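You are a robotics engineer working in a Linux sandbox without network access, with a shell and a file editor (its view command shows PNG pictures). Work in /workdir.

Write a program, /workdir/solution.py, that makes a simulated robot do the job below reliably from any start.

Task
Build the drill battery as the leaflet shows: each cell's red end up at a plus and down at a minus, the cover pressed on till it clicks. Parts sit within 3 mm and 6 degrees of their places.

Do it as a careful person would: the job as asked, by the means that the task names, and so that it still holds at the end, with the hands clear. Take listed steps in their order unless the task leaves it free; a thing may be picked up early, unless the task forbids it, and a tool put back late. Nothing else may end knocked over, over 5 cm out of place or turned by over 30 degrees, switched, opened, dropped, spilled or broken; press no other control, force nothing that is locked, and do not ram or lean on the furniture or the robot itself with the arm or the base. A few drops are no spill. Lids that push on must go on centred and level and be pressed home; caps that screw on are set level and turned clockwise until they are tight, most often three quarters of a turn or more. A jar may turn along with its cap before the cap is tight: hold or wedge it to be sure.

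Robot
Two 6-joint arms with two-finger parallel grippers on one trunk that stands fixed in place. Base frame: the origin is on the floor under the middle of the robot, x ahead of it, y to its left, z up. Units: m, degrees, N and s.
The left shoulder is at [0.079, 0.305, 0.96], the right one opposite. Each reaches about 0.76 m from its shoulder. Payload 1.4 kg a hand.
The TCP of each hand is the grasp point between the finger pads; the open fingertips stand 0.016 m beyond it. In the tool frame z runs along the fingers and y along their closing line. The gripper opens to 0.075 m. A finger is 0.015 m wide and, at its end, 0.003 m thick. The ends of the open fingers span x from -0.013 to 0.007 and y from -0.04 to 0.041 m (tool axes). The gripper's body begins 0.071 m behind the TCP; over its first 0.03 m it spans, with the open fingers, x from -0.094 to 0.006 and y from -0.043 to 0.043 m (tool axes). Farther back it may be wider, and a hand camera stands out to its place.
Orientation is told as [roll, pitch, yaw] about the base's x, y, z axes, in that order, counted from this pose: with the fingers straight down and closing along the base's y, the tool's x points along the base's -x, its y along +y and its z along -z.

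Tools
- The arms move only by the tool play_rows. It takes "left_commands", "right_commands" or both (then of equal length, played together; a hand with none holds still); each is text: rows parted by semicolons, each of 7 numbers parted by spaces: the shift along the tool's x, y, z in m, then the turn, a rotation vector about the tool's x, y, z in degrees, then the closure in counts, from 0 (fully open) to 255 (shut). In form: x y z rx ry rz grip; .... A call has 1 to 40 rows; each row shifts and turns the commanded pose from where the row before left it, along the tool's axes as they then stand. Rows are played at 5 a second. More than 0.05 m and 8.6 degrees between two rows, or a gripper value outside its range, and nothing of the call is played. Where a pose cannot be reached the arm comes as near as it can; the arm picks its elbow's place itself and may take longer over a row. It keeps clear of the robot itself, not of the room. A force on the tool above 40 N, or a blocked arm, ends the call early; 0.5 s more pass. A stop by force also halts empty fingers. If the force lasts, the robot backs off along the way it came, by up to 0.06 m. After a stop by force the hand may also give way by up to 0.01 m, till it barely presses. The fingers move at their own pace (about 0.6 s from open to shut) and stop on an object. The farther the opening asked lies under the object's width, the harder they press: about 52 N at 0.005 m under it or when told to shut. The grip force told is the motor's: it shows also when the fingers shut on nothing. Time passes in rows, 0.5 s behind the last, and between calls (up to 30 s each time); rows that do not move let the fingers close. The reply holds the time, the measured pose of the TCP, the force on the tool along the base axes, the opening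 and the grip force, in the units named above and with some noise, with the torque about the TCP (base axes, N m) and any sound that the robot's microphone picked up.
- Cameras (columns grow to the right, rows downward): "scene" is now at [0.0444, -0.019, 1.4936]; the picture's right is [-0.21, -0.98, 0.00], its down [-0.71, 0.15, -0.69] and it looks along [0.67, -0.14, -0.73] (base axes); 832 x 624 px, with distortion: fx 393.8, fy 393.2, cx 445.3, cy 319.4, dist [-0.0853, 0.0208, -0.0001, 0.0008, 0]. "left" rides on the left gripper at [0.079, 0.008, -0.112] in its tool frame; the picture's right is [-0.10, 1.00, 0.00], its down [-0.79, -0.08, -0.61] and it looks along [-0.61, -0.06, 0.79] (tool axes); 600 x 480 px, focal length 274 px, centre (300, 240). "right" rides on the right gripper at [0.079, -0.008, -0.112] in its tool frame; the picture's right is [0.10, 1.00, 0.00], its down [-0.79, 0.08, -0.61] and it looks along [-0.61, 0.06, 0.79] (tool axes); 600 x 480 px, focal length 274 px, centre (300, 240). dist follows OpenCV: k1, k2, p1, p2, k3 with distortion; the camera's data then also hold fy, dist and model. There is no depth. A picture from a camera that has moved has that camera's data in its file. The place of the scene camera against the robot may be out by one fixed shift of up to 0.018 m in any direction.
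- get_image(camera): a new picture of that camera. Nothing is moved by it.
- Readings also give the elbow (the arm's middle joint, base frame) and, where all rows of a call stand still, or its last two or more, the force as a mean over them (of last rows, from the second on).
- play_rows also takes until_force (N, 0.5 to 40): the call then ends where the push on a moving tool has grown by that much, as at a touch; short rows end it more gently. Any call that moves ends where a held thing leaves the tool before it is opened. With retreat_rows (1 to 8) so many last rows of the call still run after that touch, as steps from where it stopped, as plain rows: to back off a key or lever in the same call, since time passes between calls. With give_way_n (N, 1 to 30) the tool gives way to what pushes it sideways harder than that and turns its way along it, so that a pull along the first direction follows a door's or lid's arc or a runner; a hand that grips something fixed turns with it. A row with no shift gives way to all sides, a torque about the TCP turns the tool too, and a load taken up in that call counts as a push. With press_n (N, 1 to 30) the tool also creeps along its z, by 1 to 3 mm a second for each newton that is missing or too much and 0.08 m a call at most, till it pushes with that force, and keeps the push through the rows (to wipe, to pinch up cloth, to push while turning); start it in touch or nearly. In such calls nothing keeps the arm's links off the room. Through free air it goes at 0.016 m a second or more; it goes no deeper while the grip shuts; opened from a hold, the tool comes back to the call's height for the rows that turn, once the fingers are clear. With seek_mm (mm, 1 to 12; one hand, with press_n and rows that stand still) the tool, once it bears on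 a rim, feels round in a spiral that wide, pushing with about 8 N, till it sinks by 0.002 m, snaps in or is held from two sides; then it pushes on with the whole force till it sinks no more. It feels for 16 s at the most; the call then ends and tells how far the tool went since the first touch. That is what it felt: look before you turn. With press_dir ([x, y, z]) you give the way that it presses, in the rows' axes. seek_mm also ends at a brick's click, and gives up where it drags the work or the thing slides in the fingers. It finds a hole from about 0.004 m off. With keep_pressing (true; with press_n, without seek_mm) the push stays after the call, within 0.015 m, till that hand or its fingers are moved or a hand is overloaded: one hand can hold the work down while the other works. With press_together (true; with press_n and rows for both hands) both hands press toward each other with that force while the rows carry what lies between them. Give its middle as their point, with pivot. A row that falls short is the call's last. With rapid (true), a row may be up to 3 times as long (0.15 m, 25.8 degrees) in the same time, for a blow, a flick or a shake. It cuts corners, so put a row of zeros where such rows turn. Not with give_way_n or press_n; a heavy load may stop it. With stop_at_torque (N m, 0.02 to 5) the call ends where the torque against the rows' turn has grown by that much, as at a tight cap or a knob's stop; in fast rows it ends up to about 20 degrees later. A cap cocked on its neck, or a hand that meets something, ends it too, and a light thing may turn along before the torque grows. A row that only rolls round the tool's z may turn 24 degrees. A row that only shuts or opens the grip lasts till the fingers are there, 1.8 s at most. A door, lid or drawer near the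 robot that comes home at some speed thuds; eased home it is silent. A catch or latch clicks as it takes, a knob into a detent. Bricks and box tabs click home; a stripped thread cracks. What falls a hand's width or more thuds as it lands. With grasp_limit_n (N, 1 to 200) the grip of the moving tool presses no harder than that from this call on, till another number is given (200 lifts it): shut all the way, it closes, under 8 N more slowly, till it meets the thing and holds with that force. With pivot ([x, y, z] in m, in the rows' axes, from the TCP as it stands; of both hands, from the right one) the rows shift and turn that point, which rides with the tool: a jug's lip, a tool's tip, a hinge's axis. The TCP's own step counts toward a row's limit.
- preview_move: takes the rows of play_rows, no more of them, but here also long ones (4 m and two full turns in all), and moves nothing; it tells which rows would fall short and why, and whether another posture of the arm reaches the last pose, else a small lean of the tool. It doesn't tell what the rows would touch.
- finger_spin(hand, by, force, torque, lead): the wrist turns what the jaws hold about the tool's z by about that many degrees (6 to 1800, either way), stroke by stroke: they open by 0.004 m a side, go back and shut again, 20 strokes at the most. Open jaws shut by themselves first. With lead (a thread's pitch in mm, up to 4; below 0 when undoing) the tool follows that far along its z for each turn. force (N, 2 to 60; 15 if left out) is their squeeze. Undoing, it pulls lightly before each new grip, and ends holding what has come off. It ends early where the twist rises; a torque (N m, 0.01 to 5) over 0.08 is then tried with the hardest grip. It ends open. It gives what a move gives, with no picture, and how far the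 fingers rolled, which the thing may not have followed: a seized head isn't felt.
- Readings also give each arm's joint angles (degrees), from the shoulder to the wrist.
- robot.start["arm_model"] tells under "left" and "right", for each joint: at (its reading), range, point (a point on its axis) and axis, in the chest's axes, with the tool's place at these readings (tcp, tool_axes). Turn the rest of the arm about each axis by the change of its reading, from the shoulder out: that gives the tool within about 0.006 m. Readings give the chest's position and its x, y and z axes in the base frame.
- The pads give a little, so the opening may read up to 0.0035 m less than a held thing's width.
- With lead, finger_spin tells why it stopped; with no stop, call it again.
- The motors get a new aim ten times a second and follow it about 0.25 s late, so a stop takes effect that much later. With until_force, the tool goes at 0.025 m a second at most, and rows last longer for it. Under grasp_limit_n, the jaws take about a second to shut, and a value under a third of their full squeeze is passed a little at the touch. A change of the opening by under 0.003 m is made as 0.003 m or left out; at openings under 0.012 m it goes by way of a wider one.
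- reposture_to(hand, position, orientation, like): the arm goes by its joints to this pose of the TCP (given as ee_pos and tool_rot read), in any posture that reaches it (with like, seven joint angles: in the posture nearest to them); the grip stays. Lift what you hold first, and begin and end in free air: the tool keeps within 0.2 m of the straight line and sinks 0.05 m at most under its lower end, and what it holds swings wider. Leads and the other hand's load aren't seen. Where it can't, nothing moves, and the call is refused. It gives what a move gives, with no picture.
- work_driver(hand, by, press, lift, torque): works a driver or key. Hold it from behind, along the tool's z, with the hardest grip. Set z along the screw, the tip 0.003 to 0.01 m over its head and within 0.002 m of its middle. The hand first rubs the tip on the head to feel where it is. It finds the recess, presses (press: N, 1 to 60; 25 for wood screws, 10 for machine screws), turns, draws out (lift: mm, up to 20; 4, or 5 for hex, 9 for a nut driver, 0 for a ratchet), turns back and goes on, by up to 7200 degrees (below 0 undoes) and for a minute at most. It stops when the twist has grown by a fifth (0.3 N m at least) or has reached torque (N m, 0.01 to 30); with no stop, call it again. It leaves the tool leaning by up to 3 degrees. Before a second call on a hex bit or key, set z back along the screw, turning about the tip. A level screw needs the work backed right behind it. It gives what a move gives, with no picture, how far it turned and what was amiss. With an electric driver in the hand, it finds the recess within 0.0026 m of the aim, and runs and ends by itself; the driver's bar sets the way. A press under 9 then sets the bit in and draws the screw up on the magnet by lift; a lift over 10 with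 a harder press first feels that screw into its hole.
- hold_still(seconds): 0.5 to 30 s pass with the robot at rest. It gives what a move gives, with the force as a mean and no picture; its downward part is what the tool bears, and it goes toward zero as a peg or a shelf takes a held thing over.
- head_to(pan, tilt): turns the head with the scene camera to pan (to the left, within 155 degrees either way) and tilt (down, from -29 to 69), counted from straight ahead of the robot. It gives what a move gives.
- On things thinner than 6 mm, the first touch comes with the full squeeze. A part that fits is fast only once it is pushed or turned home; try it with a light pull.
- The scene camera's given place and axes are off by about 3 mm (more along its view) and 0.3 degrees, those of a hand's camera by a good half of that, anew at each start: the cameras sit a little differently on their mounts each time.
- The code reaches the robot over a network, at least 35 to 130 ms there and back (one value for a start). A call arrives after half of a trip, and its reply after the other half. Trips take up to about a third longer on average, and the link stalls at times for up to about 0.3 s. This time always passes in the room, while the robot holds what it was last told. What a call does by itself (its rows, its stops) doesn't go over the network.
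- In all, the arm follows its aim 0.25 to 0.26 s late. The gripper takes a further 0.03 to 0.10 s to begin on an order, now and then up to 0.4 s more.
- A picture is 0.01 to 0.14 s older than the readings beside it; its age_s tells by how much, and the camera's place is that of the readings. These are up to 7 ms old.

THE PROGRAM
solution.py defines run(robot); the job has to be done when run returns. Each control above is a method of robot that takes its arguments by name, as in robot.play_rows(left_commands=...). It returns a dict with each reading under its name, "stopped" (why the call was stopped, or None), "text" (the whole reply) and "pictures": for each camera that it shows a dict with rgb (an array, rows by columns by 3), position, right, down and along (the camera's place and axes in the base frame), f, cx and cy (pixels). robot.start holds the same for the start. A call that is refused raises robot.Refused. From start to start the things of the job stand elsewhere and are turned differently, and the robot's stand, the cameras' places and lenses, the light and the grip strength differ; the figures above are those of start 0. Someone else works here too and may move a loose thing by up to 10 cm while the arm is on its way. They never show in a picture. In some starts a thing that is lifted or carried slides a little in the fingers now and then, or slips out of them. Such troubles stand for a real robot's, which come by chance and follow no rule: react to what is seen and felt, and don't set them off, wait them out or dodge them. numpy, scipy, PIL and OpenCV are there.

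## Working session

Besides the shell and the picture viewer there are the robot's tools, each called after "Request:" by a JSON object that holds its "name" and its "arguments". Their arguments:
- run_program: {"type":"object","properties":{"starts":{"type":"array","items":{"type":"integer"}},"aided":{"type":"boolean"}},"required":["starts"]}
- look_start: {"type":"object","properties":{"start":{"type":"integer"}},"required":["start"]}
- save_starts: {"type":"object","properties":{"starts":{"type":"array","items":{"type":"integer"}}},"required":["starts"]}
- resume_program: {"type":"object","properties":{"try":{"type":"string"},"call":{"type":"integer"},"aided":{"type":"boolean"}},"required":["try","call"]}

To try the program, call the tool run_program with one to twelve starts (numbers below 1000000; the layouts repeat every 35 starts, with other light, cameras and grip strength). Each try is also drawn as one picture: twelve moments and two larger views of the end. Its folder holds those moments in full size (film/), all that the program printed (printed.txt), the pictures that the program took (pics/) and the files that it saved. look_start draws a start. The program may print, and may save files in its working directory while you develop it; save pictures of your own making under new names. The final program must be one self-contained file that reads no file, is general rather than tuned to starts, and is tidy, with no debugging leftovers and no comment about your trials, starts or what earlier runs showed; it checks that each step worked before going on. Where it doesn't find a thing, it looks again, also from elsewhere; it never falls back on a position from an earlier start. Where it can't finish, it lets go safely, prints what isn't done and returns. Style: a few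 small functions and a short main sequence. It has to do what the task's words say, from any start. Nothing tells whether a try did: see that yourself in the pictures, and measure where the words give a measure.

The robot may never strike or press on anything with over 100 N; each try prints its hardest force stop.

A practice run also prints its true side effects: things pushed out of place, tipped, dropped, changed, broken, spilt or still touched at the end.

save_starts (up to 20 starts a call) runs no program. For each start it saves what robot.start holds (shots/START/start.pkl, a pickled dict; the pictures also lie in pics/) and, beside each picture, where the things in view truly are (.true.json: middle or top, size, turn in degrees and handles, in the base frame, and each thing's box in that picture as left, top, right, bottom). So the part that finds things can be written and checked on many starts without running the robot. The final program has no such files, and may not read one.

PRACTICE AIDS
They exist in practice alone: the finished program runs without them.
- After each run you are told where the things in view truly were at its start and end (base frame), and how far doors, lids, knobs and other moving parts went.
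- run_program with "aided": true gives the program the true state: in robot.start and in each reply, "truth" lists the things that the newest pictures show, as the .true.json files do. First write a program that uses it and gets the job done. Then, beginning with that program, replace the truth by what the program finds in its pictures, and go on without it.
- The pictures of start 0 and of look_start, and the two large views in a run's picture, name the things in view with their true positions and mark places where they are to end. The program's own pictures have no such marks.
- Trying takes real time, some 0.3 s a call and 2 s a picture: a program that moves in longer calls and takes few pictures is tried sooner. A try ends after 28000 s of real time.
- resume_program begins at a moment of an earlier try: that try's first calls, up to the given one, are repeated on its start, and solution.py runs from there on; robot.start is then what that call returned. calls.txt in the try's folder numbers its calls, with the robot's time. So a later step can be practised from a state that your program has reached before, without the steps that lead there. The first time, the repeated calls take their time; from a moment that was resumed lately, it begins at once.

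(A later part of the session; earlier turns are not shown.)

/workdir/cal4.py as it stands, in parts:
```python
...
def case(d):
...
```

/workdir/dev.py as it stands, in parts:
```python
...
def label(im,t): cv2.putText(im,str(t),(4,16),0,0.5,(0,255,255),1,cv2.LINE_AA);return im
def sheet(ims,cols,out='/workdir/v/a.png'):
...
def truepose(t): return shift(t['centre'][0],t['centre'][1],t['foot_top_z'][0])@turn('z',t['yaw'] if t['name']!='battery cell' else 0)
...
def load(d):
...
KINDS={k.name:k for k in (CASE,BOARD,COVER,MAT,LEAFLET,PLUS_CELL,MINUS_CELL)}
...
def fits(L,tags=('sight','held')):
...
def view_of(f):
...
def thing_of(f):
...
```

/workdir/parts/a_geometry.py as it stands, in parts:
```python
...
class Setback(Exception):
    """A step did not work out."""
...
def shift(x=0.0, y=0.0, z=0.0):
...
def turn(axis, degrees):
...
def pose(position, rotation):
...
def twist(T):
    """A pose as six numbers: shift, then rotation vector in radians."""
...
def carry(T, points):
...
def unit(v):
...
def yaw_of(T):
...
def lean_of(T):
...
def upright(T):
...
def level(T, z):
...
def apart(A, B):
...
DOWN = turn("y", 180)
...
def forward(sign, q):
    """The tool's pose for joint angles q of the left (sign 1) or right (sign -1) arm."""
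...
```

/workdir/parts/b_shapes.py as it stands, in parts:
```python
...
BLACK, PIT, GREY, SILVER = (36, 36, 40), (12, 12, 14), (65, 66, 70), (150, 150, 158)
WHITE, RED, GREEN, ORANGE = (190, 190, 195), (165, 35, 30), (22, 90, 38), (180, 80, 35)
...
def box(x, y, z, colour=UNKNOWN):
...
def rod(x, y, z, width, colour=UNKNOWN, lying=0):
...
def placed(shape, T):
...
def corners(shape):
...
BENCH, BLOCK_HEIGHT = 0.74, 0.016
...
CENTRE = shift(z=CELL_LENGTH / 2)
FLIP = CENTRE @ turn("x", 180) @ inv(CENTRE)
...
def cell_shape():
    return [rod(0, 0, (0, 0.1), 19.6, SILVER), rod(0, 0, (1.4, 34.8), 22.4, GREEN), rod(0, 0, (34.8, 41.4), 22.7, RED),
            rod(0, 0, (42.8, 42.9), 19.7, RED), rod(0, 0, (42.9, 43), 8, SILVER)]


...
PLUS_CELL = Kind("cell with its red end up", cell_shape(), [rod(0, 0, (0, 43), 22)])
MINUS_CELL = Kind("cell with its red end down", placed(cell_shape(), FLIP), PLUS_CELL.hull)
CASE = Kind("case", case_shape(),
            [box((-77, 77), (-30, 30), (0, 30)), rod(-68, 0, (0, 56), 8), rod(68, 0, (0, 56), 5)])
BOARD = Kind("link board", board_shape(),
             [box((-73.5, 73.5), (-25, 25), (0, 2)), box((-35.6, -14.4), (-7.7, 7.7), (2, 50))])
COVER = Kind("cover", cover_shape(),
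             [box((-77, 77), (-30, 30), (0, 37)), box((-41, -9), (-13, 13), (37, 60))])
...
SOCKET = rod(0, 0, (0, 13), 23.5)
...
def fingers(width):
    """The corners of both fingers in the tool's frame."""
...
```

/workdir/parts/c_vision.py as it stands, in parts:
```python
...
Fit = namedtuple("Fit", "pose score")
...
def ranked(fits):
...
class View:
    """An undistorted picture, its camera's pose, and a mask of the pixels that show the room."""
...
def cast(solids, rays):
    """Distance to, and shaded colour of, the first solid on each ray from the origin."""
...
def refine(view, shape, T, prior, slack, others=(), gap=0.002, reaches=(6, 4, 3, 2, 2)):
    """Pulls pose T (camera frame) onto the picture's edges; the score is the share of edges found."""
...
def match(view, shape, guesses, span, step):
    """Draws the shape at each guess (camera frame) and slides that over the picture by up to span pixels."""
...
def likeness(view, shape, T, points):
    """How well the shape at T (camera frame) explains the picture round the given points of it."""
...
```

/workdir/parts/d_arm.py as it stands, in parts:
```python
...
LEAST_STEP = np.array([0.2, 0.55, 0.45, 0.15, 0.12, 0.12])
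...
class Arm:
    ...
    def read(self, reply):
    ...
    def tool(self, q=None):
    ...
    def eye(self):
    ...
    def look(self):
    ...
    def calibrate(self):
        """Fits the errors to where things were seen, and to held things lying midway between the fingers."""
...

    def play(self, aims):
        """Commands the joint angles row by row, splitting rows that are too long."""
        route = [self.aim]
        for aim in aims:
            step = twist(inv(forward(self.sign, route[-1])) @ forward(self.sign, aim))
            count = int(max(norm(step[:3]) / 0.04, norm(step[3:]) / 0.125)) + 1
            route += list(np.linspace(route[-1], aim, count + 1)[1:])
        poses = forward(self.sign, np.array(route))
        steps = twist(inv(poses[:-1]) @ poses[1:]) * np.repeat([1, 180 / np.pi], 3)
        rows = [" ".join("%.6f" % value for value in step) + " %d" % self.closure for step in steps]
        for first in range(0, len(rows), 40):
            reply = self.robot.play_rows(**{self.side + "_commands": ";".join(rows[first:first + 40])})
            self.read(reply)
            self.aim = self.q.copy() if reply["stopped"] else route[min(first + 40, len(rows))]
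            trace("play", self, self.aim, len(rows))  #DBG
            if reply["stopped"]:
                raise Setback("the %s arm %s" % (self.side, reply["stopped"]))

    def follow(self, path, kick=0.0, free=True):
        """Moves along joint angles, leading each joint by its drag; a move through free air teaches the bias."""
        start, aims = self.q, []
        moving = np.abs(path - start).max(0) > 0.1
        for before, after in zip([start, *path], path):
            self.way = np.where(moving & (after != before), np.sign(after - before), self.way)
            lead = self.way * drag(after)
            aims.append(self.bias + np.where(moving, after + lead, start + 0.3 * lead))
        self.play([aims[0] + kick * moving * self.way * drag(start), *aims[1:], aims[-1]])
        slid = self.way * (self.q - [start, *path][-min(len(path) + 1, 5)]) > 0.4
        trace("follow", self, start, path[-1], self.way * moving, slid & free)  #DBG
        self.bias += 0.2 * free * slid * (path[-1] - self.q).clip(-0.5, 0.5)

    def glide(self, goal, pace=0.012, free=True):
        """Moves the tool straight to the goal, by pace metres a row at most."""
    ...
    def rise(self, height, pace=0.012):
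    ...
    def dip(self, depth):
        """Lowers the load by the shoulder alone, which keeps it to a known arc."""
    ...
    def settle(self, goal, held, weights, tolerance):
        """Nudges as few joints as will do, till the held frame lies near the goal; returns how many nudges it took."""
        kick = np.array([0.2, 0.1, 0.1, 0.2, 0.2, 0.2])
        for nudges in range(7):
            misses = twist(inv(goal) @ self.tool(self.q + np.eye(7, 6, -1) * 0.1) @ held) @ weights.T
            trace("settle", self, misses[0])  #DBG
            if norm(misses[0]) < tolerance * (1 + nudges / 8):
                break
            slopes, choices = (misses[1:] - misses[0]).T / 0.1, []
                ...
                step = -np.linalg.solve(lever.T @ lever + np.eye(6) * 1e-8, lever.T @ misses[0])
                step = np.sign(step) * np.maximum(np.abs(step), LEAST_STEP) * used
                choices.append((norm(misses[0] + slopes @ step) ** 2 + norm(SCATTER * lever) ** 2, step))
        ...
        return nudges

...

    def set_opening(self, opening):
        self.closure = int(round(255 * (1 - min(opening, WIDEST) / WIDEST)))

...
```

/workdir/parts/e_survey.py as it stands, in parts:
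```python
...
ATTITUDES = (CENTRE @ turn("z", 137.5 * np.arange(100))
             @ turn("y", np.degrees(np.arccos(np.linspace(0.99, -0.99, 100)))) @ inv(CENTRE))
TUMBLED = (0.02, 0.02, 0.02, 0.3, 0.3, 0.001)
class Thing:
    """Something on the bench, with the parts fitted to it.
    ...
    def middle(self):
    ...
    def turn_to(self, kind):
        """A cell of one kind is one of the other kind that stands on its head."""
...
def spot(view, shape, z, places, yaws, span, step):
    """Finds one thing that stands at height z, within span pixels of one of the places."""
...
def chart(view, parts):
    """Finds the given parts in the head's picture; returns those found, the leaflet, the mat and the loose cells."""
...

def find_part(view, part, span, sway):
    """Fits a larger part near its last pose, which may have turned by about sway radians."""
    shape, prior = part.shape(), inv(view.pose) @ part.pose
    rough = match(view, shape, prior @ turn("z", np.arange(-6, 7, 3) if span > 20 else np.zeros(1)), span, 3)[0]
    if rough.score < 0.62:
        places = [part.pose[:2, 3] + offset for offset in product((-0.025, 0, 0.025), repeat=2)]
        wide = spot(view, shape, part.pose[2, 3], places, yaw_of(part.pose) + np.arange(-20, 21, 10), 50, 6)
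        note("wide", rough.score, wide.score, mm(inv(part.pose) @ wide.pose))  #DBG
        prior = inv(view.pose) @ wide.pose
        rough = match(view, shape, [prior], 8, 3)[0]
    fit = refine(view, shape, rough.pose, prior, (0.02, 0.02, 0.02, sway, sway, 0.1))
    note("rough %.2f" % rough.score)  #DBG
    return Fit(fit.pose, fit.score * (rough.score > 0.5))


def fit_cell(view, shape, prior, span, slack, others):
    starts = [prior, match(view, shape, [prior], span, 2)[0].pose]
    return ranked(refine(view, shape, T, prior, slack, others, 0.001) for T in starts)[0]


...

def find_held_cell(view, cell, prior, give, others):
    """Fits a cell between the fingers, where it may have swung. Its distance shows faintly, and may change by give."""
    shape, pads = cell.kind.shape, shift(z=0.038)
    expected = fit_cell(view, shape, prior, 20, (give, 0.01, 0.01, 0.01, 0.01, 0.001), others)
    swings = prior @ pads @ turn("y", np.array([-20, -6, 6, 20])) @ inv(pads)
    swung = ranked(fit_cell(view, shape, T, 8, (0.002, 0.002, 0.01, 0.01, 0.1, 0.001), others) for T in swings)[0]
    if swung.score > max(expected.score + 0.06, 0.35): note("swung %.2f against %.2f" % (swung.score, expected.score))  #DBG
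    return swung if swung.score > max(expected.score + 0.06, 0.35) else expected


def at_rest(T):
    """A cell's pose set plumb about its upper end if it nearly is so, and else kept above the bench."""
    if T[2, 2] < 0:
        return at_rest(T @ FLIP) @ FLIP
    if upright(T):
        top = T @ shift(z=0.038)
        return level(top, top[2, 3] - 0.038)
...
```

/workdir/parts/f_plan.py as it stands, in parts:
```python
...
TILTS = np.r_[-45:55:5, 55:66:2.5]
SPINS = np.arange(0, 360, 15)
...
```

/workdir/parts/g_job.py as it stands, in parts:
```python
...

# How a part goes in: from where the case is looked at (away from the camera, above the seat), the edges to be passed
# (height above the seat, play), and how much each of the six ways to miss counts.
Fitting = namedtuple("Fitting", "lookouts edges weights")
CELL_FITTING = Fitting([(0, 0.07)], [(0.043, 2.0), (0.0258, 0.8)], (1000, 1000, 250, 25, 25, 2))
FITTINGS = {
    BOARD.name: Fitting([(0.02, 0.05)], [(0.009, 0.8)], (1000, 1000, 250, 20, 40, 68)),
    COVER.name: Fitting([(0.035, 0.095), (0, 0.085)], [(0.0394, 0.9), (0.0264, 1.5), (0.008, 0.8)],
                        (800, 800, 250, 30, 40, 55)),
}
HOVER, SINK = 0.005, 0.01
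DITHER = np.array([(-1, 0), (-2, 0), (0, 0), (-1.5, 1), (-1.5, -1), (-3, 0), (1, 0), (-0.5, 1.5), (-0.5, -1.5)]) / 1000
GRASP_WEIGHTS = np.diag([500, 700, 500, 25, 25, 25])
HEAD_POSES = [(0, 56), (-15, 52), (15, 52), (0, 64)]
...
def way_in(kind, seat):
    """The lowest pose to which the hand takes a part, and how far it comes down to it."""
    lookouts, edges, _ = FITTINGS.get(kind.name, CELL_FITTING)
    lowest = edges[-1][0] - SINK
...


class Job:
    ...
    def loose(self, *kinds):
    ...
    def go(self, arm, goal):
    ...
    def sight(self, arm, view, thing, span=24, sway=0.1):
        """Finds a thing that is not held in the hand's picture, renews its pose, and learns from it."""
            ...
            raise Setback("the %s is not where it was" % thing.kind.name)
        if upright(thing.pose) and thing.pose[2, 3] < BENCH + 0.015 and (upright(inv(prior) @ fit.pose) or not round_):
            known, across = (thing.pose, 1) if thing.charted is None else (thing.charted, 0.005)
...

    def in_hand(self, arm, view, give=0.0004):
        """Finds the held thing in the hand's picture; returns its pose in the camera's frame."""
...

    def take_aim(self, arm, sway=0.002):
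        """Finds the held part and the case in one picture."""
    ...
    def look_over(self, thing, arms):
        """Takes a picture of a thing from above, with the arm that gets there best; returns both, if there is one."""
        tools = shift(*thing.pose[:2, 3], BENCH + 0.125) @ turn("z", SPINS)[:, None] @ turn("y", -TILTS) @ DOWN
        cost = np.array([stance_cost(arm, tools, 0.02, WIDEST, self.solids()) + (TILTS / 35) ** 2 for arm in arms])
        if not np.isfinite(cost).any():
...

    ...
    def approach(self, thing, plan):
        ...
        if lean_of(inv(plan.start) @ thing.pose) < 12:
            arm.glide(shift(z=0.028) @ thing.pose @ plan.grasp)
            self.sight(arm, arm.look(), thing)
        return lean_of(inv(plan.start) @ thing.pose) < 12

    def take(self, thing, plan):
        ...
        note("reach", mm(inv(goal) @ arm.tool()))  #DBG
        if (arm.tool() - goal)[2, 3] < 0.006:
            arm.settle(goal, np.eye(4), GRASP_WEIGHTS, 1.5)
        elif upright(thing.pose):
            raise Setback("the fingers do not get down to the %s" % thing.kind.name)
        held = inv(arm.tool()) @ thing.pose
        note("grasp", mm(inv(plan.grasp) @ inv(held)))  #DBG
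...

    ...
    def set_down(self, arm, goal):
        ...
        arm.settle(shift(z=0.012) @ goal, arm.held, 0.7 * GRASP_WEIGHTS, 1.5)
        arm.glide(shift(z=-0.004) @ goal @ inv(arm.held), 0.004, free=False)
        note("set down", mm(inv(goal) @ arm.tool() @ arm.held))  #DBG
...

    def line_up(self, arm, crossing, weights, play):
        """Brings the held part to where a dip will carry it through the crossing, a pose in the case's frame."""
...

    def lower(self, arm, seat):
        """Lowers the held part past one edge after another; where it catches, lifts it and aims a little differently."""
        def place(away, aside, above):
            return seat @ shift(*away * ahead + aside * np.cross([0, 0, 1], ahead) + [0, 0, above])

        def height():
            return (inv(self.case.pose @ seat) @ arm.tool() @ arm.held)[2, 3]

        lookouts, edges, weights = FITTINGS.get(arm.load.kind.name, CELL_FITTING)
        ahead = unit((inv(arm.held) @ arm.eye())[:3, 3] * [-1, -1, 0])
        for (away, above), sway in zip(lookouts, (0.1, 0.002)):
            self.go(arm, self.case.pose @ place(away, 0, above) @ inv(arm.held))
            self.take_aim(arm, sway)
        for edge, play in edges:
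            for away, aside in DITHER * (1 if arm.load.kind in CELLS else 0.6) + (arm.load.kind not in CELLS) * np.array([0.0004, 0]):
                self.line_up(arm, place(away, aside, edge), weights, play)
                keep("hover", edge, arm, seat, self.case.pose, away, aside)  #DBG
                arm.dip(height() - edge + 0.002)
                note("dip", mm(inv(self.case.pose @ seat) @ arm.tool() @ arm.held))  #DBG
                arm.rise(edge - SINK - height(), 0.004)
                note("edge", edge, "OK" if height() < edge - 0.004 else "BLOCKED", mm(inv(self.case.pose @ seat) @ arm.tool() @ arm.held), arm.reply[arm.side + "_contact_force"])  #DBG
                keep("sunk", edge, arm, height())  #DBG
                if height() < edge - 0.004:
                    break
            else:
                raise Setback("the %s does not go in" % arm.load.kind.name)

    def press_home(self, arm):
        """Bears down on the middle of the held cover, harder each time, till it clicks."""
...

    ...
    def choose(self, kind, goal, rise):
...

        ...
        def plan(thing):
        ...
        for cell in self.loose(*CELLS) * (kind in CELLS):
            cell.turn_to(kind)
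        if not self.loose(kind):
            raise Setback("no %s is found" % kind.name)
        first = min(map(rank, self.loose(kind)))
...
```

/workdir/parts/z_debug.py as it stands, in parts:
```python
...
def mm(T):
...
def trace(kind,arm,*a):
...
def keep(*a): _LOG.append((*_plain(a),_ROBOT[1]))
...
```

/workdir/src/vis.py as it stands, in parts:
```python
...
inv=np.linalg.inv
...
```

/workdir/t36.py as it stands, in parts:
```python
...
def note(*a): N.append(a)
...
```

```bash
cd /workdir && cat v/t45.txt; cat > t46.py <<'E'
from dev import *
import dev
G=pickle.load(open('v/lying.pkl','rb'))
G=[f for f in G if f['call'] not in (515,527,601,603,605,607,609,611,613,578,580,582,591,621,623,625,627,121,127,133,139,145,587,599,611,635)]
if len(sys.argv)>1 and sys.argv[1]=='ring':
    sh=cell_shape()+[rod(0,0,(41.4,41.5),22.4,GREEN)]
    dev.KINDS[PLUS_CELL.name]=PLUS_CELL._replace(shape=sh);dev.KINDS[MINUS_CELL.name]=MINUS_CELL._replace(shape=placed(sh,FLIP))
ims=[]
for f in G:
    v=view_of(f);th=thing_of(f);prior=f['prior'];shape=th.kind.shape;t0=time.time()
    if upright(th.pose): e=fit_cell(v,shape+[SOCKET],prior,40,(0.02,0.02,0.02,0.005,0.005,0.001),[])
    else: e=fit_cell(v,shape,prior,40,TUMBLED,[])
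    C=[e];free=Fit(prior,0.)
    for reach in (56,12):
        starts=[T for T,_ in match(v,shape,free.pose@ATTITUDES,reach,2)[:5]]
        new=[refine(v,shape,T,T,TUMBLED,[],0.001,(6,6,4,3,2,2)) for T in starts];C+=new
        free=ranked([free]+new)[0]
    ball=corners([box((-26,26),(-26,26),(-26,26))])
    def like(T):
        c=(T@CENTRE)[:3,3];return likeness(v,placed(shape,inv(shift(*c))@T),shift(*c),ball*[1,1,0])
    Lk=np.array([like(c.pose) for c in C]);S=np.array([c.score for c in C]);lean=np.array([lean_of(v.pose@c.pose) for c in C])
    true=f['true']['tilt'] if th.kind.name==PLUS_CELL.name else 180-f['true']['tilt']
    show=lambda k:'%3.0f %.2f %.2f'%(lean[k],S[k],Lk[k])
    print(f['run'][4:],f['call'],'true',true,'| exp',show(0),'| edge',show(S.argmax()),'| like',show(Lk.argmax()),'| sum',show((S+Lk).argmax()),'| 2sum',show((S+2*Lk).argmax()))
E
python t46.py > v/o1.txt & python t46.py ring > v/o2.txt; wait %1; cat v/o1.txt; echo; cat v/o2.txt
```

```text
start10 563 true 74 | exp   4 0.05 0.26 | edge  71 0.72 0.70 | like  72 0.63 0.70 | sum  71 0.72 0.70 | 2sum  71 0.72 0.70
start10 575 true 74 | exp   4 0.17 0.33 | edge  72 0.64 0.55 | like  76 0.61 0.56 | sum  72 0.64 0.55 | 2sum  72 0.64 0.55
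start10 647 true 90 | exp   2 0.09 0.39 | edge  89 0.50 0.73 | like  78 0.44 0.81 | sum  91 0.49 0.77 | 2sum  78 0.44 0.81
start17 79 true 22 | exp   3 0.18 0.54 | edge  15 0.64 0.79 | like  20 0.60 0.80 | sum  15 0.64 0.79 | 2sum  15 0.64 0.79
start17 85 true 22 | exp   2 0.20 0.52 | edge  21 0.64 0.79 | like  21 0.64 0.80 | sum  21 0.64 0.80 | 2sum  21 0.64 0.80
start17 91 true 22 | exp   3 0.45 0.56 | edge  15 0.73 0.88 | like  20 0.66 0.89 | sum  15 0.73 0.88 | 2sum  15 0.73 0.88
start17 93 true 22 | exp   3 0.37 0.62 | edge  16 0.64 0.87 | like  19 0.62 0.87 | sum  16 0.64 0.87 | 2sum  16 0.64 0.87
start3 109 true 90 | exp   1 0.08 0.50 | edge  90 0.81 0.67 | like  53 0.39 0.75 | sum  90 0.81 0.67 | 2sum  90 0.81 0.67
start3 115 true 90 | exp   1 0.08 0.38 | edge  91 0.77 0.72 | like  91 0.70 0.72 | sum  91 0.77 0.72 | 2sum  91 0.77 0.72
start3 175 true 90 | exp   2 0.09 0.49 | edge  89 0.63 0.47 | like  59 0.22 0.56 | sum  89 0.63 0.47 | 2sum  89 0.63 0.47
start3 399 true 90 | exp   2 0.10 0.44 | edge  21 0.17 0.46 | like  25 0.16 0.47 | sum  25 0.16 0.47 | 2sum  25 0.16 0.47
start3 509 true 90 | exp   2 0.11 0.43 | edge  89 0.59 0.47 | like  88 0.55 0.48 | sum  89 0.59 0.47 | 2sum  88 0.57 0.48
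start3 511 true 90 | exp  88 0.57 0.53 | edge  88 0.58 0.53 | like  87 0.56 0.54 | sum  88 0.58 0.53 | 2sum  87 0.56 0.54
start3 513 true 90 | exp  86 0.41 0.26 | edge  86 0.41 0.26 | like 149 0.11 0.40 | sum  95 0.39 0.36 | 2sum  95 0.39 0.36
start3 521 true 90 | exp   2 0.09 0.51 | edge  88 0.55 0.58 | like  37 0.19 0.62 | sum  88 0.55 0.58 | 2sum  88 0.55 0.58
start3 523 true 90 | exp  88 0.55 0.52 | edge  88 0.55 0.52 | like  23 0.19 0.61 | sum  88 0.55 0.52 | 2sum  81 0.45 0.58
start3 525 true 90 | exp  88 0.39 0.35 | edge  88 0.39 0.35 | like  96 0.33 0.47 | sum  96 0.34 0.47 | 2sum  96 0.34 0.47
start3 533 true 90 | exp   2 0.08 0.52 | edge  88 0.56 0.58 | like  37 0.18 0.62 | sum  88 0.56 0.58 | 2sum  88 0.56 0.58
start3 535 true 90 | exp  88 0.49 0.47 | edge  88 0.49 0.47 | like  28 0.18 0.51 | sum  88 0.49 0.47 | 2sum  87 0.48 0.48
start3 537 true 90 | exp  89 0.19 -0.03 | edge  93 0.28 0.45 | like  71 0.19 0.52 | sum  75 0.27 0.46 | 2sum  71 0.19 0.52
start3 554 true 90 | exp  97 0.74 0.69 | edge  97 0.74 0.69 | like  93 0.64 0.73 | sum  97 0.74 0.69 | 2sum  97 0.72 0.71
start3 556 true 90 | exp  97 0.70 0.68 | edge  97 0.70 0.68 | like  94 0.61 0.69 | sum  97 0.70 0.68 | 2sum  97 0.70 0.68
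start3 565 true 90 | exp 171 0.10 0.36 | edge  90 0.61 0.71 | like  90 0.61 0.71 | sum  90 0.61 0.71 | 2sum  90 0.61 0.71
start3 567 true 90 | exp  93 0.72 0.71 | edge  94 0.73 0.71 | like 102 0.57 0.72 | sum  93 0.73 0.72 | 2sum  93 0.73 0.72
start3 569 true 90 | exp  95 0.67 0.68 | edge  95 0.68 0.68 | like  91 0.64 0.70 | sum  95 0.68 0.68 | 2sum  95 0.68 0.69
start3 593 true 90 | exp  93 0.47 0.70 | edge  64 0.54 0.71 | like  64 0.54 0.71 | sum  64 0.54 0.71 | 2sum  64 0.54 0.71
start3 595 true 90 | exp  91 0.35 0.60 | edge  70 0.62 0.79 | like  70 0.62 0.79 | sum  70 0.62 0.79 | 2sum  70 0.62 0.79
start3 597 true 90 | exp  60 0.45 0.73 | edge  60 0.45 0.73 | like  60 0.45 0.73 | sum  60 0.45 0.73 | 2sum  60 0.45 0.73
start3 619 true 90 | exp 166 0.14 0.22 | edge  90 0.62 0.70 | like  90 0.52 0.71 | sum  90 0.62 0.70 | 2sum  90 0.62 0.70
start3 636 true 90 | exp 177 0.10 0.29 | edge  92 0.63 0.73 | like  92 0.63 0.73 | sum  92 0.63 0.73 | 2sum  92 0.63 0.73
start3 638 true 90 | exp  91 0.50 0.70 | edge  94 0.56 0.68 | like  91 0.50 0.70 | sum  94 0.56 0.68 | 2sum  91 0.54 0.69
start3 640 true 90 | exp  91 0.47 0.66 | edge  90 0.49 0.65 | like  91 0.47 0.66 | sum  90 0.49 0.65 | 2sum  90 0.49 0.65
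start3 655 true 90 | exp  94 0.68 0.72 | edge  94 0.70 0.70 | like  94 0.68 0.72 | sum  94 0.70 0.71 | 2sum  94 0.69 0.71
start3 657 true 90 | exp  95 0.68 0.68 | edge  95 0.68 0.68 | like  92 0.67 0.69 | sum  92 0.67 0.69 | 2sum  92 0.67 0.69
start3 667 true 90 | exp 168 0.27 0.23 | edge  96 0.63 0.69 | like  94 0.59 0.70 | sum  96 0.63 0.69 | 2sum  96 0.63 0.69
start3 671 true 90 | exp  89 0.53 0.68 | edge  88 0.54 0.68 | like  88 0.47 0.69 | sum  88 0.54 0.69 | 2sum  88 0.54 0.69
start3 673 true 90 | exp  88 0.43 0.68 | edge  88 0.49 0.68 | like  89 0.42 0.69 | sum  88 0.49 0.69 | 2sum  88 0.49 0.69
start3 686 true 90 | exp  91 0.70 0.63 | edge  91 0.71 0.63 | like  89 0.66 0.64 | sum  91 0.71 0.63 | 2sum  91 0.71 0.63
start3 688 true 90 | exp  91 0.68 0.64 | edge  91 0.70 0.64 | like  89 0.65 0.65 | sum  91 0.70 0.64 | 2sum  91 0.70 0.65

start10 563 true 74 | exp   4 0.05 0.26 | edge  73 0.66 0.70 | like  73 0.66 0.70 | sum  73 0.66 0.70 | 2sum  73 0.66 0.70
start10 575 true 74 | exp   4 0.17 0.33 | edge  72 0.60 0.55 | like  77 0.59 0.56 | sum  74 0.60 0.55 | 2sum  74 0.60 0.55
start10 647 true 90 | exp   2 0.09 0.39 | edge  88 0.59 0.75 | like  80 0.44 0.81 | sum  88 0.59 0.75 | 2sum  88 0.59 0.75
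start17 79 true 22 | exp   3 0.18 0.54 | edge  15 0.66 0.79 | like  15 0.65 0.79 | sum  15 0.66 0.79 | 2sum  15 0.66 0.79
start17 85 true 22 | exp   2 0.20 0.52 | edge  21 0.64 0.79 | like  21 0.64 0.80 | sum  21 0.64 0.80 | 2sum  21 0.64 0.80
start17 91 true 22 | exp   3 0.45 0.56 | edge  14 0.74 0.87 | like  14 0.72 0.88 | sum  14 0.74 0.87 | 2sum  14 0.74 0.87
start17 93 true 22 | exp   3 0.37 0.62 | edge  15 0.64 0.86 | like  22 0.62 0.87 | sum  15 0.64 0.86 | 2sum  15 0.64 0.86
start3 109 true 90 | exp   1 0.08 0.47 | edge  89 0.81 0.68 | like  45 0.21 0.74 | sum  89 0.81 0.68 | 2sum  89 0.81 0.68
start3 115 true 90 | exp   1 0.06 0.34 | edge  93 0.75 0.71 | like  79 0.54 0.73 | sum  93 0.75 0.71 | 2sum  93 0.75 0.71
start3 175 true 90 | exp   2 0.10 0.53 | edge  88 0.65 0.48 | like  28 0.17 0.56 | sum  87 0.64 0.48 | 2sum  87 0.64 0.48
start3 399 true 90 | exp   2 0.10 0.46 | edge  87 0.63 0.46 | like  55 0.22 0.49 | sum  87 0.63 0.46 | 2sum  87 0.63 0.46
start3 509 true 90 | exp   2 0.09 0.43 | edge  88 0.61 0.47 | like  73 0.33 0.54 | sum  88 0.61 0.47 | 2sum  88 0.60 0.48
start3 511 true 90 | exp  87 0.60 0.54 | edge  88 0.60 0.53 | like  87 0.60 0.54 | sum  87 0.60 0.54 | 2sum  87 0.60 0.54
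start3 513 true 90 | exp  86 0.41 0.26 | edge  88 0.42 0.29 | like 165 0.11 0.40 | sum  88 0.42 0.29 | 2sum  88 0.42 0.29
start3 521 true 90 | exp   2 0.08 0.52 | edge  87 0.59 0.58 | like  39 0.15 0.66 | sum  87 0.59 0.58 | 2sum  87 0.59 0.58
start3 523 true 90 | exp  87 0.59 0.52 | edge  87 0.59 0.52 | like  20 0.17 0.61 | sum  85 0.58 0.55 | 2sum  85 0.58 0.55
start3 525 true 90 | exp  88 0.43 0.35 | edge  88 0.43 0.35 | like  91 0.37 0.56 | sum  91 0.37 0.56 | 2sum  91 0.37 0.56
start3 533 true 90 | exp   2 0.08 0.52 | edge  87 0.58 0.58 | like  36 0.14 0.67 | sum  87 0.58 0.58 | 2sum  87 0.58 0.58
start3 535 true 90 | exp  88 0.52 0.47 | edge  87 0.53 0.48 | like  47 0.24 0.64 | sum  85 0.52 0.50 | 2sum  45 0.30 0.63
start3 537 true 90 | exp  88 0.21 -0.03 | edge 103 0.22 0.28 | like 106 0.11 0.45 | sum  84 0.20 0.42 | 2sum  84 0.20 0.42
start3 554 true 90 | exp  92 0.71 0.68 | edge  92 0.71 0.68 | like  92 0.71 0.69 | sum  92 0.71 0.69 | 2sum  92 0.71 0.69
start3 556 true 90 | exp  92 0.62 0.65 | edge  93 0.73 0.65 | like  92 0.61 0.66 | sum  93 0.73 0.65 | 2sum  93 0.73 0.65
start3 565 true 90 | exp 171 0.09 0.35 | edge  91 0.68 0.70 | like  91 0.68 0.70 | sum  91 0.68 0.70 | 2sum  91 0.68 0.70
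start3 567 true 90 | exp  92 0.71 0.69 | edge  92 0.71 0.69 | like 101 0.53 0.73 | sum  91 0.71 0.70 | 2sum  91 0.71 0.70
start3 569 true 90 | exp  91 0.62 0.65 | edge  90 0.67 0.64 | like  91 0.64 0.65 | sum  90 0.67 0.64 | 2sum  90 0.67 0.64
start3 593 true 90 | exp  91 0.60 0.70 | edge  91 0.60 0.70 | like  90 0.59 0.70 | sum  91 0.60 0.70 | 2sum  90 0.59 0.70
start3 595 true 90 | exp  91 0.50 0.58 | edge  92 0.79 0.57 | like  76 0.60 0.65 | sum  92 0.79 0.57 | 2sum  92 0.79 0.57
start3 597 true 90 | exp  86 0.51 0.63 | edge  91 0.62 0.67 | like  91 0.62 0.67 | sum  91 0.62 0.67 | 2sum  91 0.62 0.67
start3 619 true 90 | exp 166 0.13 0.23 | edge  91 0.68 0.69 | like  91 0.68 0.70 | sum  91 0.68 0.70 | 2sum  91 0.68 0.70
start3 636 true 90 | exp 176 0.10 0.28 | edge  92 0.76 0.75 | like  92 0.76 0.75 | sum  92 0.76 0.75 | 2sum  92 0.76 0.75
start3 638 true 90 | exp  91 0.50 0.70 | edge  91 0.55 0.69 | like  91 0.50 0.70 | sum  91 0.55 0.69 | 2sum  91 0.55 0.69
start3 640 true 90 | exp  90 0.48 0.66 | edge  90 0.50 0.65 | like  91 0.42 0.66 | sum  90 0.50 0.65 | 2sum  90 0.49 0.66
start3 655 true 90 | exp  92 0.68 0.69 | edge  92 0.68 0.69 | like  91 0.66 0.70 | sum  92 0.68 0.69 | 2sum  92 0.68 0.69
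start3 657 true 90 | exp  91 0.67 0.67 | edge  91 0.73 0.67 | like  90 0.60 0.67 | sum  91 0.73 0.67 | 2sum  91 0.73 0.67
start3 667 true 90 | exp 168 0.27 0.23 | edge  95 0.64 0.69 | like  94 0.57 0.70 | sum  95 0.64 0.69 | 2sum  95 0.64 0.69
start3 671 true 90 | exp  88 0.54 0.68 | edge  88 0.54 0.68 | like  88 0.48 0.69 | sum  88 0.54 0.68 | 2sum  88 0.54 0.68
start3 673 true 90 | exp  88 0.43 0.69 | edge  88 0.50 0.68 | like  88 0.43 0.69 | sum  88 0.50 0.68 | 2sum  88 0.50 0.68
start3 686 true 90 | exp  90 0.65 0.60 | edge  90 0.68 0.60 | like  90 0.66 0.61 | sum  90 0.68 0.60 | 2sum  90 0.68 0.60
start3 688 true 90 | exp  90 0.64 0.62 | edge  90 0.67 0.61 | like  90 0.64 0.62 | sum  90 0.67 0.61 | 2sum  90 0.67 0.61
```

```bash
cd /workdir && cat v/t45.txt; cat > t47.py <<'E'
from dev import *
from multiprocessing import Pool
ring=cell_shape()+[rod(0,0,(41.4,41.5),22.4,GREEN)]
SH={PLUS_CELL.name:[PLUS_CELL.shape,ring],MINUS_CELL.name:[MINUS_CELL.shape,placed(ring,FLIP)]}
def one(r):
    F=fits(load(r));R=[]
    for i,f in enumerate(F):
        if f['tag']!='held' or 'cell' not in f['thing']['kind'] or F[i-1]['tag']!='sight' or 'cell' not in F[i-1]['thing']['kind']: continue
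        v=view_of(f)
        est=[fit_cell(v,s,f['prior'],20,(0.01,0.01,0.01,0.01,0.01,0.001),[]).pose for s in SH[f['thing']['kind']]]+[f['prior']]
        E=[]
        for j in range(i+1,min(i+9,len(F)-1),2):
            h,g=F[j],F[j+1]
            if h['tag']!='held' or g['call']!=h['call'] or not h['truth']: break
            cs=[t for t in h['truth'] if t['name'].endswith('case')]
            if not cs: continue
            C=truepose(cs[0]);P=carry(inv(C),[t['centre'] for t in h['truth'] if t['name'].endswith('cell')])
            e=np.array([(inv(g['fit'].pose)@T@CENTRE)[:3,3] for T in est]);k=norm(P-e[0],axis=1).argmin()
            out=unit((e[0]-inv(g['fit'].pose)[:3,3])*[1,1,0])
            if norm(P[k]-e[0])<0.008: E.append((P[k]-e)@out*1000)
        if E: R.append([f['thing']['kind']==PLUS_CELL.name,f['arm']['side']=='left',*np.mean(E,0)])
    return np.array(R)
runs=['runs/016_start%d'%k for k in(0,1,4,6,7,9,11,13,18)]+['runs/018_start3','runs/018_start17']
with Pool(2) as P: A=P.map(one,runs)
for r,R in zip(runs,A): print(r,len(R),'plus',R[R[:,0]==1,2:].mean(0).round(1),'minus',R[R[:,0]==0,2:].mean(0).round(1))
R=np.vstack(A)
for k in(1,0): print(k,R[R[:,0]==k,2:].mean(0).round(2),R[R[:,0]==k,2:].std(0).round(2))
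np.save('v/t47.npy',R)
E
python t47.py
```

```text
runs/016_start0 10 plus [ 2.4  2.4 -0.4] minus [1.3 1.4 1.8]
runs/016_start1 10 plus [1.5 1.7 0.6] minus [1.3 1.3 1.9]
runs/016_start4 10 plus [ 2.4  2.5 -0.4] minus [1.6 1.6 1.9]
runs/016_start6 10 plus [2.  2.1 1. ] minus [1.6 1.7 3.3]
runs/016_start7 10 plus [ 1.5  1.5 -0.4] minus [1.3 1.3 1.6]
runs/016_start9 10 plus [ 1.6  1.7 -0.3] minus [1.6 1.7 1.9]
runs/016_start11 10 plus [2.1 2.3 0.8] minus [2.1 2.2 4.4]
runs/016_start13 10 plus [0.9 1.  0.6] minus [1.7 1.7 3.4]
runs/016_start18 11 plus [ 1.   1.  -0.3] minus [1.6 1.7 1.6]
runs/018_start3 11 plus [1.9 2.  0.5] minus [1.4 1.5 2.1]
runs/018_start17 10 plus [ 1.5  1.6 -0. ] minus [1.3 1.3 2.4]
1 [1.72 1.8  0.15] [0.86 0.85 1.2 ]
0 [1.52 1.59 2.38] [0.58 0.59 1.28]
```

```bash
cd /workdir && cat v/t45.txt; python - <<'E'
import pickle
H=pickle.load(open('/workdir/v/heads.pkl','rb'))
print([t for t in H[0][3] if t['name']=='battery cell'][0])
E
sed -e 's/^ring=.*/def cs(w): return [rod(0,0,(0,0.1),19.6,SILVER),rod(0,0,(1.4,34.8),w,GREEN),rod(0,0,(34.8,41.4),w+.3,RED),rod(0,0,(41.4,41.5),w,GREEN),rod(0,0,(42.8,42.9),19.7,RED),rod(0,0,(42.9,43),8,SILVER)]/' -e 's/^SH=.*/SH={PLUS_CELL.name:[cs(w) for w in(22.4,22.7,23)],MINUS_CELL.name:[placed(cs(w),FLIP) for w in(22.4,22.7,23)]}/' -e "s/for s in SH\[f\['thing'\]\['kind'\]\]\]+\[f\['prior'\]\]/for s in SH[f['thing']['kind']]]/" t47.py > t48.py; python t48.py | tail -4
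```

```text
{'name': 'battery cell', 'centre': [0.534, 0.181, 0.765], 'size': [0.022, 0.022, 0.043], 'yaw': 86.0, 'tilt': 0, 'foot_top_z': [0.744, 0.787]}
runs/018_start3 11 plus [2.  1.2 0.2] minus [1.5 1.  0.5]
runs/018_start17 10 plus [ 1.6  0.8 -0.5] minus [1.3 0.9 0.3]
1 [1.8  0.99 0.07] [0.85 0.88 0.89]
0 [1.59 1.05 0.48] [0.59 0.59 0.68]
```

```bash
cd /workdir && cat v/t45.txt; cat > ed.py <<'E'
def sub(f,a,b):
    f='/workdir/parts/'+f;s=open(f).read();assert s.count(a)==1,(f,s.count(a),a);open(f,'w').write(s.replace(a,b))
def between(f,a,b,new):
    f='/workdir/parts/'+f;s=open(f).read();i=s.index(a);j=s.index(b,i);open(f,'w').write(s[:i]+new+s[j:])
E
python - <<'E'
from ed import *
sub('b_shapes.py','''            rod(0, 0, (42.8, 42.9), 19.7, RED), rod(0, 0, (42.9, 43), 8, SILVER)]''',
'''            rod(0, 0, (41.4, 41.5), 22.4, GREEN), rod(0, 0, (42.8, 42.9), 19.7, RED), rod(0, 0, (42.9, 43), 8, SILVER)]''')

between('d_arm.py','    def play(self, aims):','    def follow(','''    def play(self, aims):
        """Commands the joint angles row by row, halving rows that are too long."""
        route = np.array([self.aim, *aims])
        while True:
            poses = forward(self.sign, route)
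            steps = twist(inv(poses[:-1]) @ poses[1:]) * np.repeat([1, 180 / np.pi], 3)
            long = np.flatnonzero((norm(steps[:, :3], axis=1) > 0.045) | (norm(steps[:, 3:], axis=1) > 8))
            if not len(long):
                break
            route = np.insert(route, long + 1, (route[long] + route[long + 1]) / 2, axis=0)
        for first in range(0, len(steps), 40):
            stopped = self.send(steps[first:first + 40], route[min(first + 40, len(steps))])
            if stopped:
                raise Setback("the %s arm %s" % (self.side, stopped))

    def send(self, steps, aim, **options):
        """Plays rows that end at the aim; returns why they were stopped, if they were."""
        rows = [" ".join("%.6f" % value for value in step) + " %d" % self.closure for step in steps]
        reply = self.robot.play_rows(**{self.side + "_commands": ";".join(rows)}, **options)
        self.read(reply)
        self.aim = self.q.copy() if reply["stopped"] else aim
        trace("play", self, self.aim, len(rows))  #DBG
        return reply["stopped"]

''')
sub('d_arm.py','''                step = np.sign(step) * np.maximum(np.abs(step), LEAST_STEP) * used''','''                step = np.sign(step) * np.abs(step).clip(LEAST_STEP, 3) * used''')
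sub('d_arm.py','''    def set_opening(self''','''    def feel(self):
        """Bears down lightly on the load and feels round till it sinks in."""
        self.send(np.zeros((2, 6)), self.aim, press_n=8, seek_mm=4, press_dir=(-self.tool()[2, :3]).tolist())

    def set_opening(self''')

between('e_survey.py','def find_part(','def fit_cell(','''def find_part(view, part, span, sway):
    """Fits a larger part near its last pose, which may have tilted by about sway radians."""
    shape, prior = part.shape(), inv(view.pose) @ part.pose
    rough = match(view, shape, prior @ turn("z", np.arange(-6, 7, 3) if span > 20 else np.zeros(1)), span, 3)[0]
    if rough.score < 0.62:
        places = [part.pose[:2, 3] + offset for offset in product((-0.025, 0, 0.025), repeat=2)]
        wide = spot(view, shape, part.pose[2, 3], places, yaw_of(part.pose) + np.arange(-20, 21, 10), 50, 6)
        wide = match(view, shape, [inv(view.pose) @ wide.pose], 8, 3)[0]
        note("wide", rough.score, wide.score, mm(inv(prior) @ wide.pose))  #DBG
        if wide.score > rough.score + 0.05:
            rough, prior = wide, wide.pose
    unturned = shift(*(rough.pose - prior)[:3, 3]) @ prior
    starts = [rough.pose, unturned] if span > 20 else [unturned]
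    fit = ranked(refine(view, shape, T, prior, (0.02, 0.02, 0.02, sway, sway, 0.1)) for T in starts)[0]
    note("rough %.2f" % rough.score)  #DBG
    return Fit(fit.pose, fit.score * (rough.score > 0.4))


''')
between('e_survey.py','def find_held_cell(','def at_rest(','''def find_held_cell(view, cell, prior, give, others):
    """Fits a cell between the fingers. Its distance shows faintly, and may change by give.

    Unless others may hide its foot, it is also tried swung about the pads.
    """
    shape, pads = cell.kind.shape, shift(z=0.038)
    expected = fit_cell(view, shape, prior, 20, (give, 0.01, 0.01, 0.01, 0.01, 0.001), others)
    if others:
        return expected
    swings = prior @ pads @ turn("y", np.array([-20, -6, 6, 20])) @ inv(pads)
    swung = ranked(fit_cell(view, shape, T, 8, (0.002, 0.002, 0.01, 0.01, 0.1, 0.001), []) for T in swings)[0]
    if swung.score > max(expected.score + 0.08, 0.35): note("swung %.2f against %.2f" % (swung.score, expected.score))  #DBG
    return swung if swung.score > max(expected.score + 0.08, 0.35) else expected


''')
s=open('parts/e_survey.py').read();i=s.index('def at_rest(')
open('parts/e_survey.py','w').write(s[:i]+'''def plumbed(T):
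    """A cell's pose, set plumb about its upper end if it nearly is so."""
    if T[2, 2] < 0:
        return plumbed(T @ FLIP) @ FLIP
    top = T @ shift(z=0.038)
    return level(top, top[2, 3] - 0.038) if upright(T) else T
''')
E
grep -n "at_rest" parts/*.py t*.py | head
```

```text
016_start18 4  MISS battery cover
parts/g_job.py:118:            thing.pose = at_rest(thing.pose)
```

```bash
cd /workdir && python - <<'E'
from ed import *
sub('e_survey.py','''    Unless others may hide its foot, it is also tried swung about the pads.
    """
    shape, pads = cell.kind.shape, shift(z=0.038)
''','''    Unless the others hide its foot, it is also tried swung about the pads.
    """
    shape, pads, foot = cell.kind.shape, shift(z=0.038), carry(prior, corners([rod(0, 0, (0, 1), 16)]))
''')
sub('e_survey.py','''    if others:
        return expected
''','''    if (cast(others, unit(foot))[0] < norm(foot, axis=1)).any():
        return expected
''')
sub('e_survey.py','(0.002, 0.002, 0.01, 0.01, 0.1, 0.001), []) for','(0.002, 0.002, 0.01, 0.01, 0.1, 0.001), others) for')

between('g_job.py','# How a part goes in','GRASP_WEIGHTS','''# How a part goes in: from where the case is looked at (away from the camera, above the seat), the edges to be passed
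# (height above the seat, play), how much each of the six ways to miss counts, and how much nearer than it is it seems.
Fitting = namedtuple("Fitting", "lookouts edges weights nearer")
CELL_FITTING = Fitting([(0, 0.07)], [(0.043, 2.0), (0.0258, 0.8)], (1000, 1000, 250, 25, 25, 2), 0.0016)
FITTINGS = {
    BOARD.name: Fitting([(0.02, 0.05)], [(0.009, 0.8)], (1000, 1000, 250, 20, 40, 68), 0),
    COVER.name: Fitting([(0.035, 0.095), (0, 0.085)], [(0.0394, 0.9), (0.0264, 1.5), (0.008, 0.8)],
                        (800, 800, 250, 30, 40, 55), 0),
}
HOVER, PASSED, SINK = 0.005, 0.004, 0.01
''')
sub('g_job.py','lookouts, edges, _ = FITTINGS','lookouts, edges, *_ = FITTINGS')
between('g_job.py','''        if upright(thing.pose) and thing.pose[2, 3] < BENCH + 0.015''','    def in_hand','''        if apart(view.pose @ fit.pose, thing.pose) > 0.035:
            thing.charted = None
        elif upright(thing.pose) and thing.pose[2, 3] < BENCH + 0.015 and (upright(inv(prior) @ fit.pose) or not round_):
            known, across = (thing.pose, 1) if thing.charted is None else (thing.charted, 0.005)
            spread = [across, across] + ([0.004, 0.05, 0.05, 9] if round_ else [0.001, 0.015, 0.015, 8 * across])
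            height = BENCH + (0.003 if thing is self.case else 0.002 * round_)
            arm.sightings.append((arm.q, fit.pose, level(known, height), spread))
            arm.calibrate()
        thing.pose = arm.tool() @ arm.eye() @ fit.pose
        if round_:
            thing.pose = plumbed(thing.pose)

''')
sub('g_job.py','''        tools = shift(*thing.pose[:2, 3], BENCH + 0.125) @ turn("z", SPINS)[:, None] @ turn("y", -TILTS) @ DOWN
''','''        attitudes = turn("z", SPINS)[:, None] @ turn("y", -TILTS) @ DOWN
        tools = shift(*thing.pose[:2, 3], BENCH + 0.03) @ attitudes @ shift(z=-0.105)
''')
sub('g_job.py','''            arm.glide(shift(z=0.028) @ thing.pose @ plan.grasp)
            self.sight(arm, arm.look(), thing)
''','''            arm.glide(shift(z=0.028) @ thing.pose @ plan.grasp)
            with suppress(Setback):
                self.sight(arm, arm.look(), thing)
''')
sub('g_job.py','''        if (arm.tool() - goal)[2, 3] < 0.006:
            arm.settle(goal, np.eye(4), GRASP_WEIGHTS, 1.5)
        elif upright(thing.pose):
            raise Setback("the fingers do not get down to the %s" % thing.kind.name)
''','''        short = (arm.tool() - goal)[2, 3]
        if short > 0.009:
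            raise Setback("the fingers do not get down to the %s" % thing.kind.name)
        if short < 0.005:
            arm.settle(goal, np.eye(4), GRASP_WEIGHTS, 1.5)
''')
sub('g_job.py','arm.glide(shift(z=-0.004) @ goal','arm.glide(shift(z=-0.007) @ goal')
between('g_job.py','    def lower(self','    def press_home','''    def lower(self, arm, seat):
        """Lowers the held part past one edge after another; where it catches, feels for the way in."""
        def place(away, above):
            return seat @ shift(*away * ahead + [0, 0, above])

        def over(edge):
            return (inv(self.case.pose @ seat) @ arm.tool() @ arm.held)[2, 3] - edge

        lookouts, edges, weights, nearer = FITTINGS.get(arm.load.kind.name, CELL_FITTING)
        ahead = unit((inv(arm.held) @ arm.eye())[:3, 3] * [-1, -1, 0])
        for lookout, sway in zip(lookouts, (0.1, 0.002)):
            self.go(arm, self.case.pose @ place(*lookout) @ inv(arm.held))
            self.take_aim(arm, sway)
        for edge, play in edges:
            if over(edge) > -PASSED:
                self.line_up(arm, place(-nearer, edge), weights, play)
                keep("hover", edge, arm, seat, self.case.pose, -nearer, 0)  #DBG
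                arm.dip(over(edge) + 0.002)
                arm.rise(-SINK - over(edge), 0.004)
                note("edge", edge, "OK" if over(edge) < -PASSED else "BLOCKED", mm(inv(self.case.pose @ seat) @ arm.tool() @ arm.held), arm.reply[arm.side + "_contact_force"])  #DBG
            if over(edge) > -PASSED:
                arm.feel()
                note("felt", edge, "IN" if over(edge) < -PASSED else "STUCK", mm(inv(self.case.pose @ seat) @ arm.tool() @ arm.held), arm.reply[arm.side + "_contact_force"])  #DBG
            if over(edge) > -PASSED:
                raise Setback("the %s does not go in" % arm.load.kind.name)

''')
sub('g_job.py','''            cell.turn_to(kind)
        if not self.loose(kind):''','''            cell.turn_to(kind)
            cell.pose = shift(z=max(0, BENCH + 0.011 - cell.middle()[2])) @ cell.pose
        if not self.loose(kind):''')
E
cat v/t45.txt; cat t38.py
```

```text
016_start18 4  MISS battery cover
016_start18 500  MISS battery case
016_start18 566  BAD battery case [-367.1  101.     0.    -0.    -0.  -164.5]
from t18 import *
rng=np.random.default_rng(int(sys.argv[1]));ok=n=0
for s in list(W)[int(sys.argv[1])::2]:
    job=world(s);job.place_case();print()
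    base=list(job.things);cells=job.loose(*CELLS)
    for trial in range(4):
        keepn=rng.integers(0,8);order=rng.permutation(10);c0=cells[order[0]]
        others=[copy(cells[k]) for k in order[1:1+keepn]]
        while True:
            p=c0.pose[:2,3]+rng.normal(0,0.03,2)
            if all(norm(o.pose[:2,3]-p)>0.035 for o in others) and all(distance(np.r_[p,0.755],so)>0.022 for t in base if t.kind not in CELLS for so in t.hull(t.pose)): break
        h=rng.uniform(0,360);z=BENCH+0.016*(rng.random()<0.5)
        c=Thing(PLUS_CELL,shift(*p,z)@turn('z',h)@LYING)
        if trial==3: c=Thing(PLUS_CELL,shift(*p,z)@FLIP)
        job.things=[t for t in base if t.kind not in CELLS]+[c];hidden=others
        job.solids=lambda *lo,job=job,hidden=hidden:Job.solids(job,*lo)+[so for o in hidden for so in o.hull(o.pose)]
        job.case.parts=STEPS[:5];t=time.time()
        print(s,(p*1000).round(),'h %.0f z %.3f'%(h,z),'flip'*(trial==3),end=': ')
        try: job.fit(5);ok+=1
        except Setback as e: print('FAIL',e,end='')
        for a in job.arms: a.load=None
        n+=1;print(' %.0fs'%(time.time()-t))
print(ok,n)
```

```bash
cd /workdir && cat > t49.py <<'E'
from dev import *
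import dev
def note(*a): print(*a)
dev.note=note
H=pickle.load(open('v/heads.pkl','rb'));ims=[]
for r,c,p,T in H:
    if r=='016_start18' and c in(4,500,566):
        v=View(p);print(c,[(t['name'],t['centre'],t['yaw']) for t in T if t['name'] in('battery cover','link board','battery case')])
        if c==4: chart(v,[Thing(CASE),Thing(BOARD),Thing(COVER)])
        ims.append(label((255*(v.rgb/255)**0.6).astype(np.uint8)[100:460,150:700,::-1].copy(),c))
sheet(ims,3)
E
python t49.py; cat t18.py; cat v/t45.txt
```

```text
4 [('battery case', [0.384, -0.053, 0.771], -85.0), ('link board', [0.256, 0.268, 0.765], 92.0), ('battery cover', [0.271, -0.092, 0.77], 111.0)]
chart case 0.75 [389.5 -60.4 743.    0.    0.  -84.6]
chart link board 0.87 [260.9 264.3 740.    0.    0.   92.4]
chart cover 0.38 [299.6 -39.  740.    0.    0.   20.8]
500 [('battery case', [0.364, 0.043, 0.771], 105.0), ('link board', [0.364, 0.043, 0.815], 105.0), ('battery cover', [0.238, -0.465, 0.97], 40.0)]
566 [('battery case', [0.364, 0.043, 0.771], 106.0), ('link board', [0.364, 0.043, 0.815], 106.0), ('battery cover', [0.239, -0.466, 0.973], 40.0)]
from dev import *
W=pickle.load(open('v/worlds.pkl','rb'))
f=lambda p:'%s%.1f/%d/%d'%(p.arm.side[0],p.cost,-tilt_of(p),p.arm.joints(p.goal@p.grasp)[2]) if p.arm else '--'
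class J(Job):
    def approach(s,*a): return True
    def take(s,thing,plan):
        print(f(plan),'w%.0f'%(plan.grip.width*1000) if plan.grip.width>.04 else '',end=' ');s.things.remove(thing);s.t=thing;plan.arm.held=inv(plan.grasp);plan.arm.width=plan.grip.width;plan.arm.load=thing
    def set_down(s,arm,goal):
        s.t.pose=goal;s.things.append(s.t);arm.load=None;print('->',mm(goal)[[0,1]].round(),'' if upright(goal) else 'lying',end=' ')
    def survey(s): pass
    def look_over(s,*a): raise Setback('unreachable')
    def search(s,*a): pass
    def lower(s,*a): pass
    press_home=lower
    def release(s,arm): arm.load=None
    def inspect(s,arm,kind,seat): s.case.parts.append((kind,seat))
def world(s):
    job=J(FakeRobot());job.things=[Thing(KINDS[n],p) for n,p in W[s]]
    job.case,job.board,job.cover=[job.loose(k)[0] for k in (CASE,BOARD,COVER)];return job
if __name__=='__main__':
  for s in W:
    if len(sys.argv)>1 and str(s) not in sys.argv: continue
    job=world(s);t0=time.time()
    print(s,end=': ');job.place_case();print('(%.0fs) |'%(time.time()-t0),end=' ')
    for k in range(12): job.fit(k)
    print('%.0fs'%(time.time()-t0))
016_start18 4  MISS battery cover
016_start18 500  MISS battery case
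016_start18 566  BAD battery case [-367.1  101.     0.    -0.    -0.  -164.5]
```

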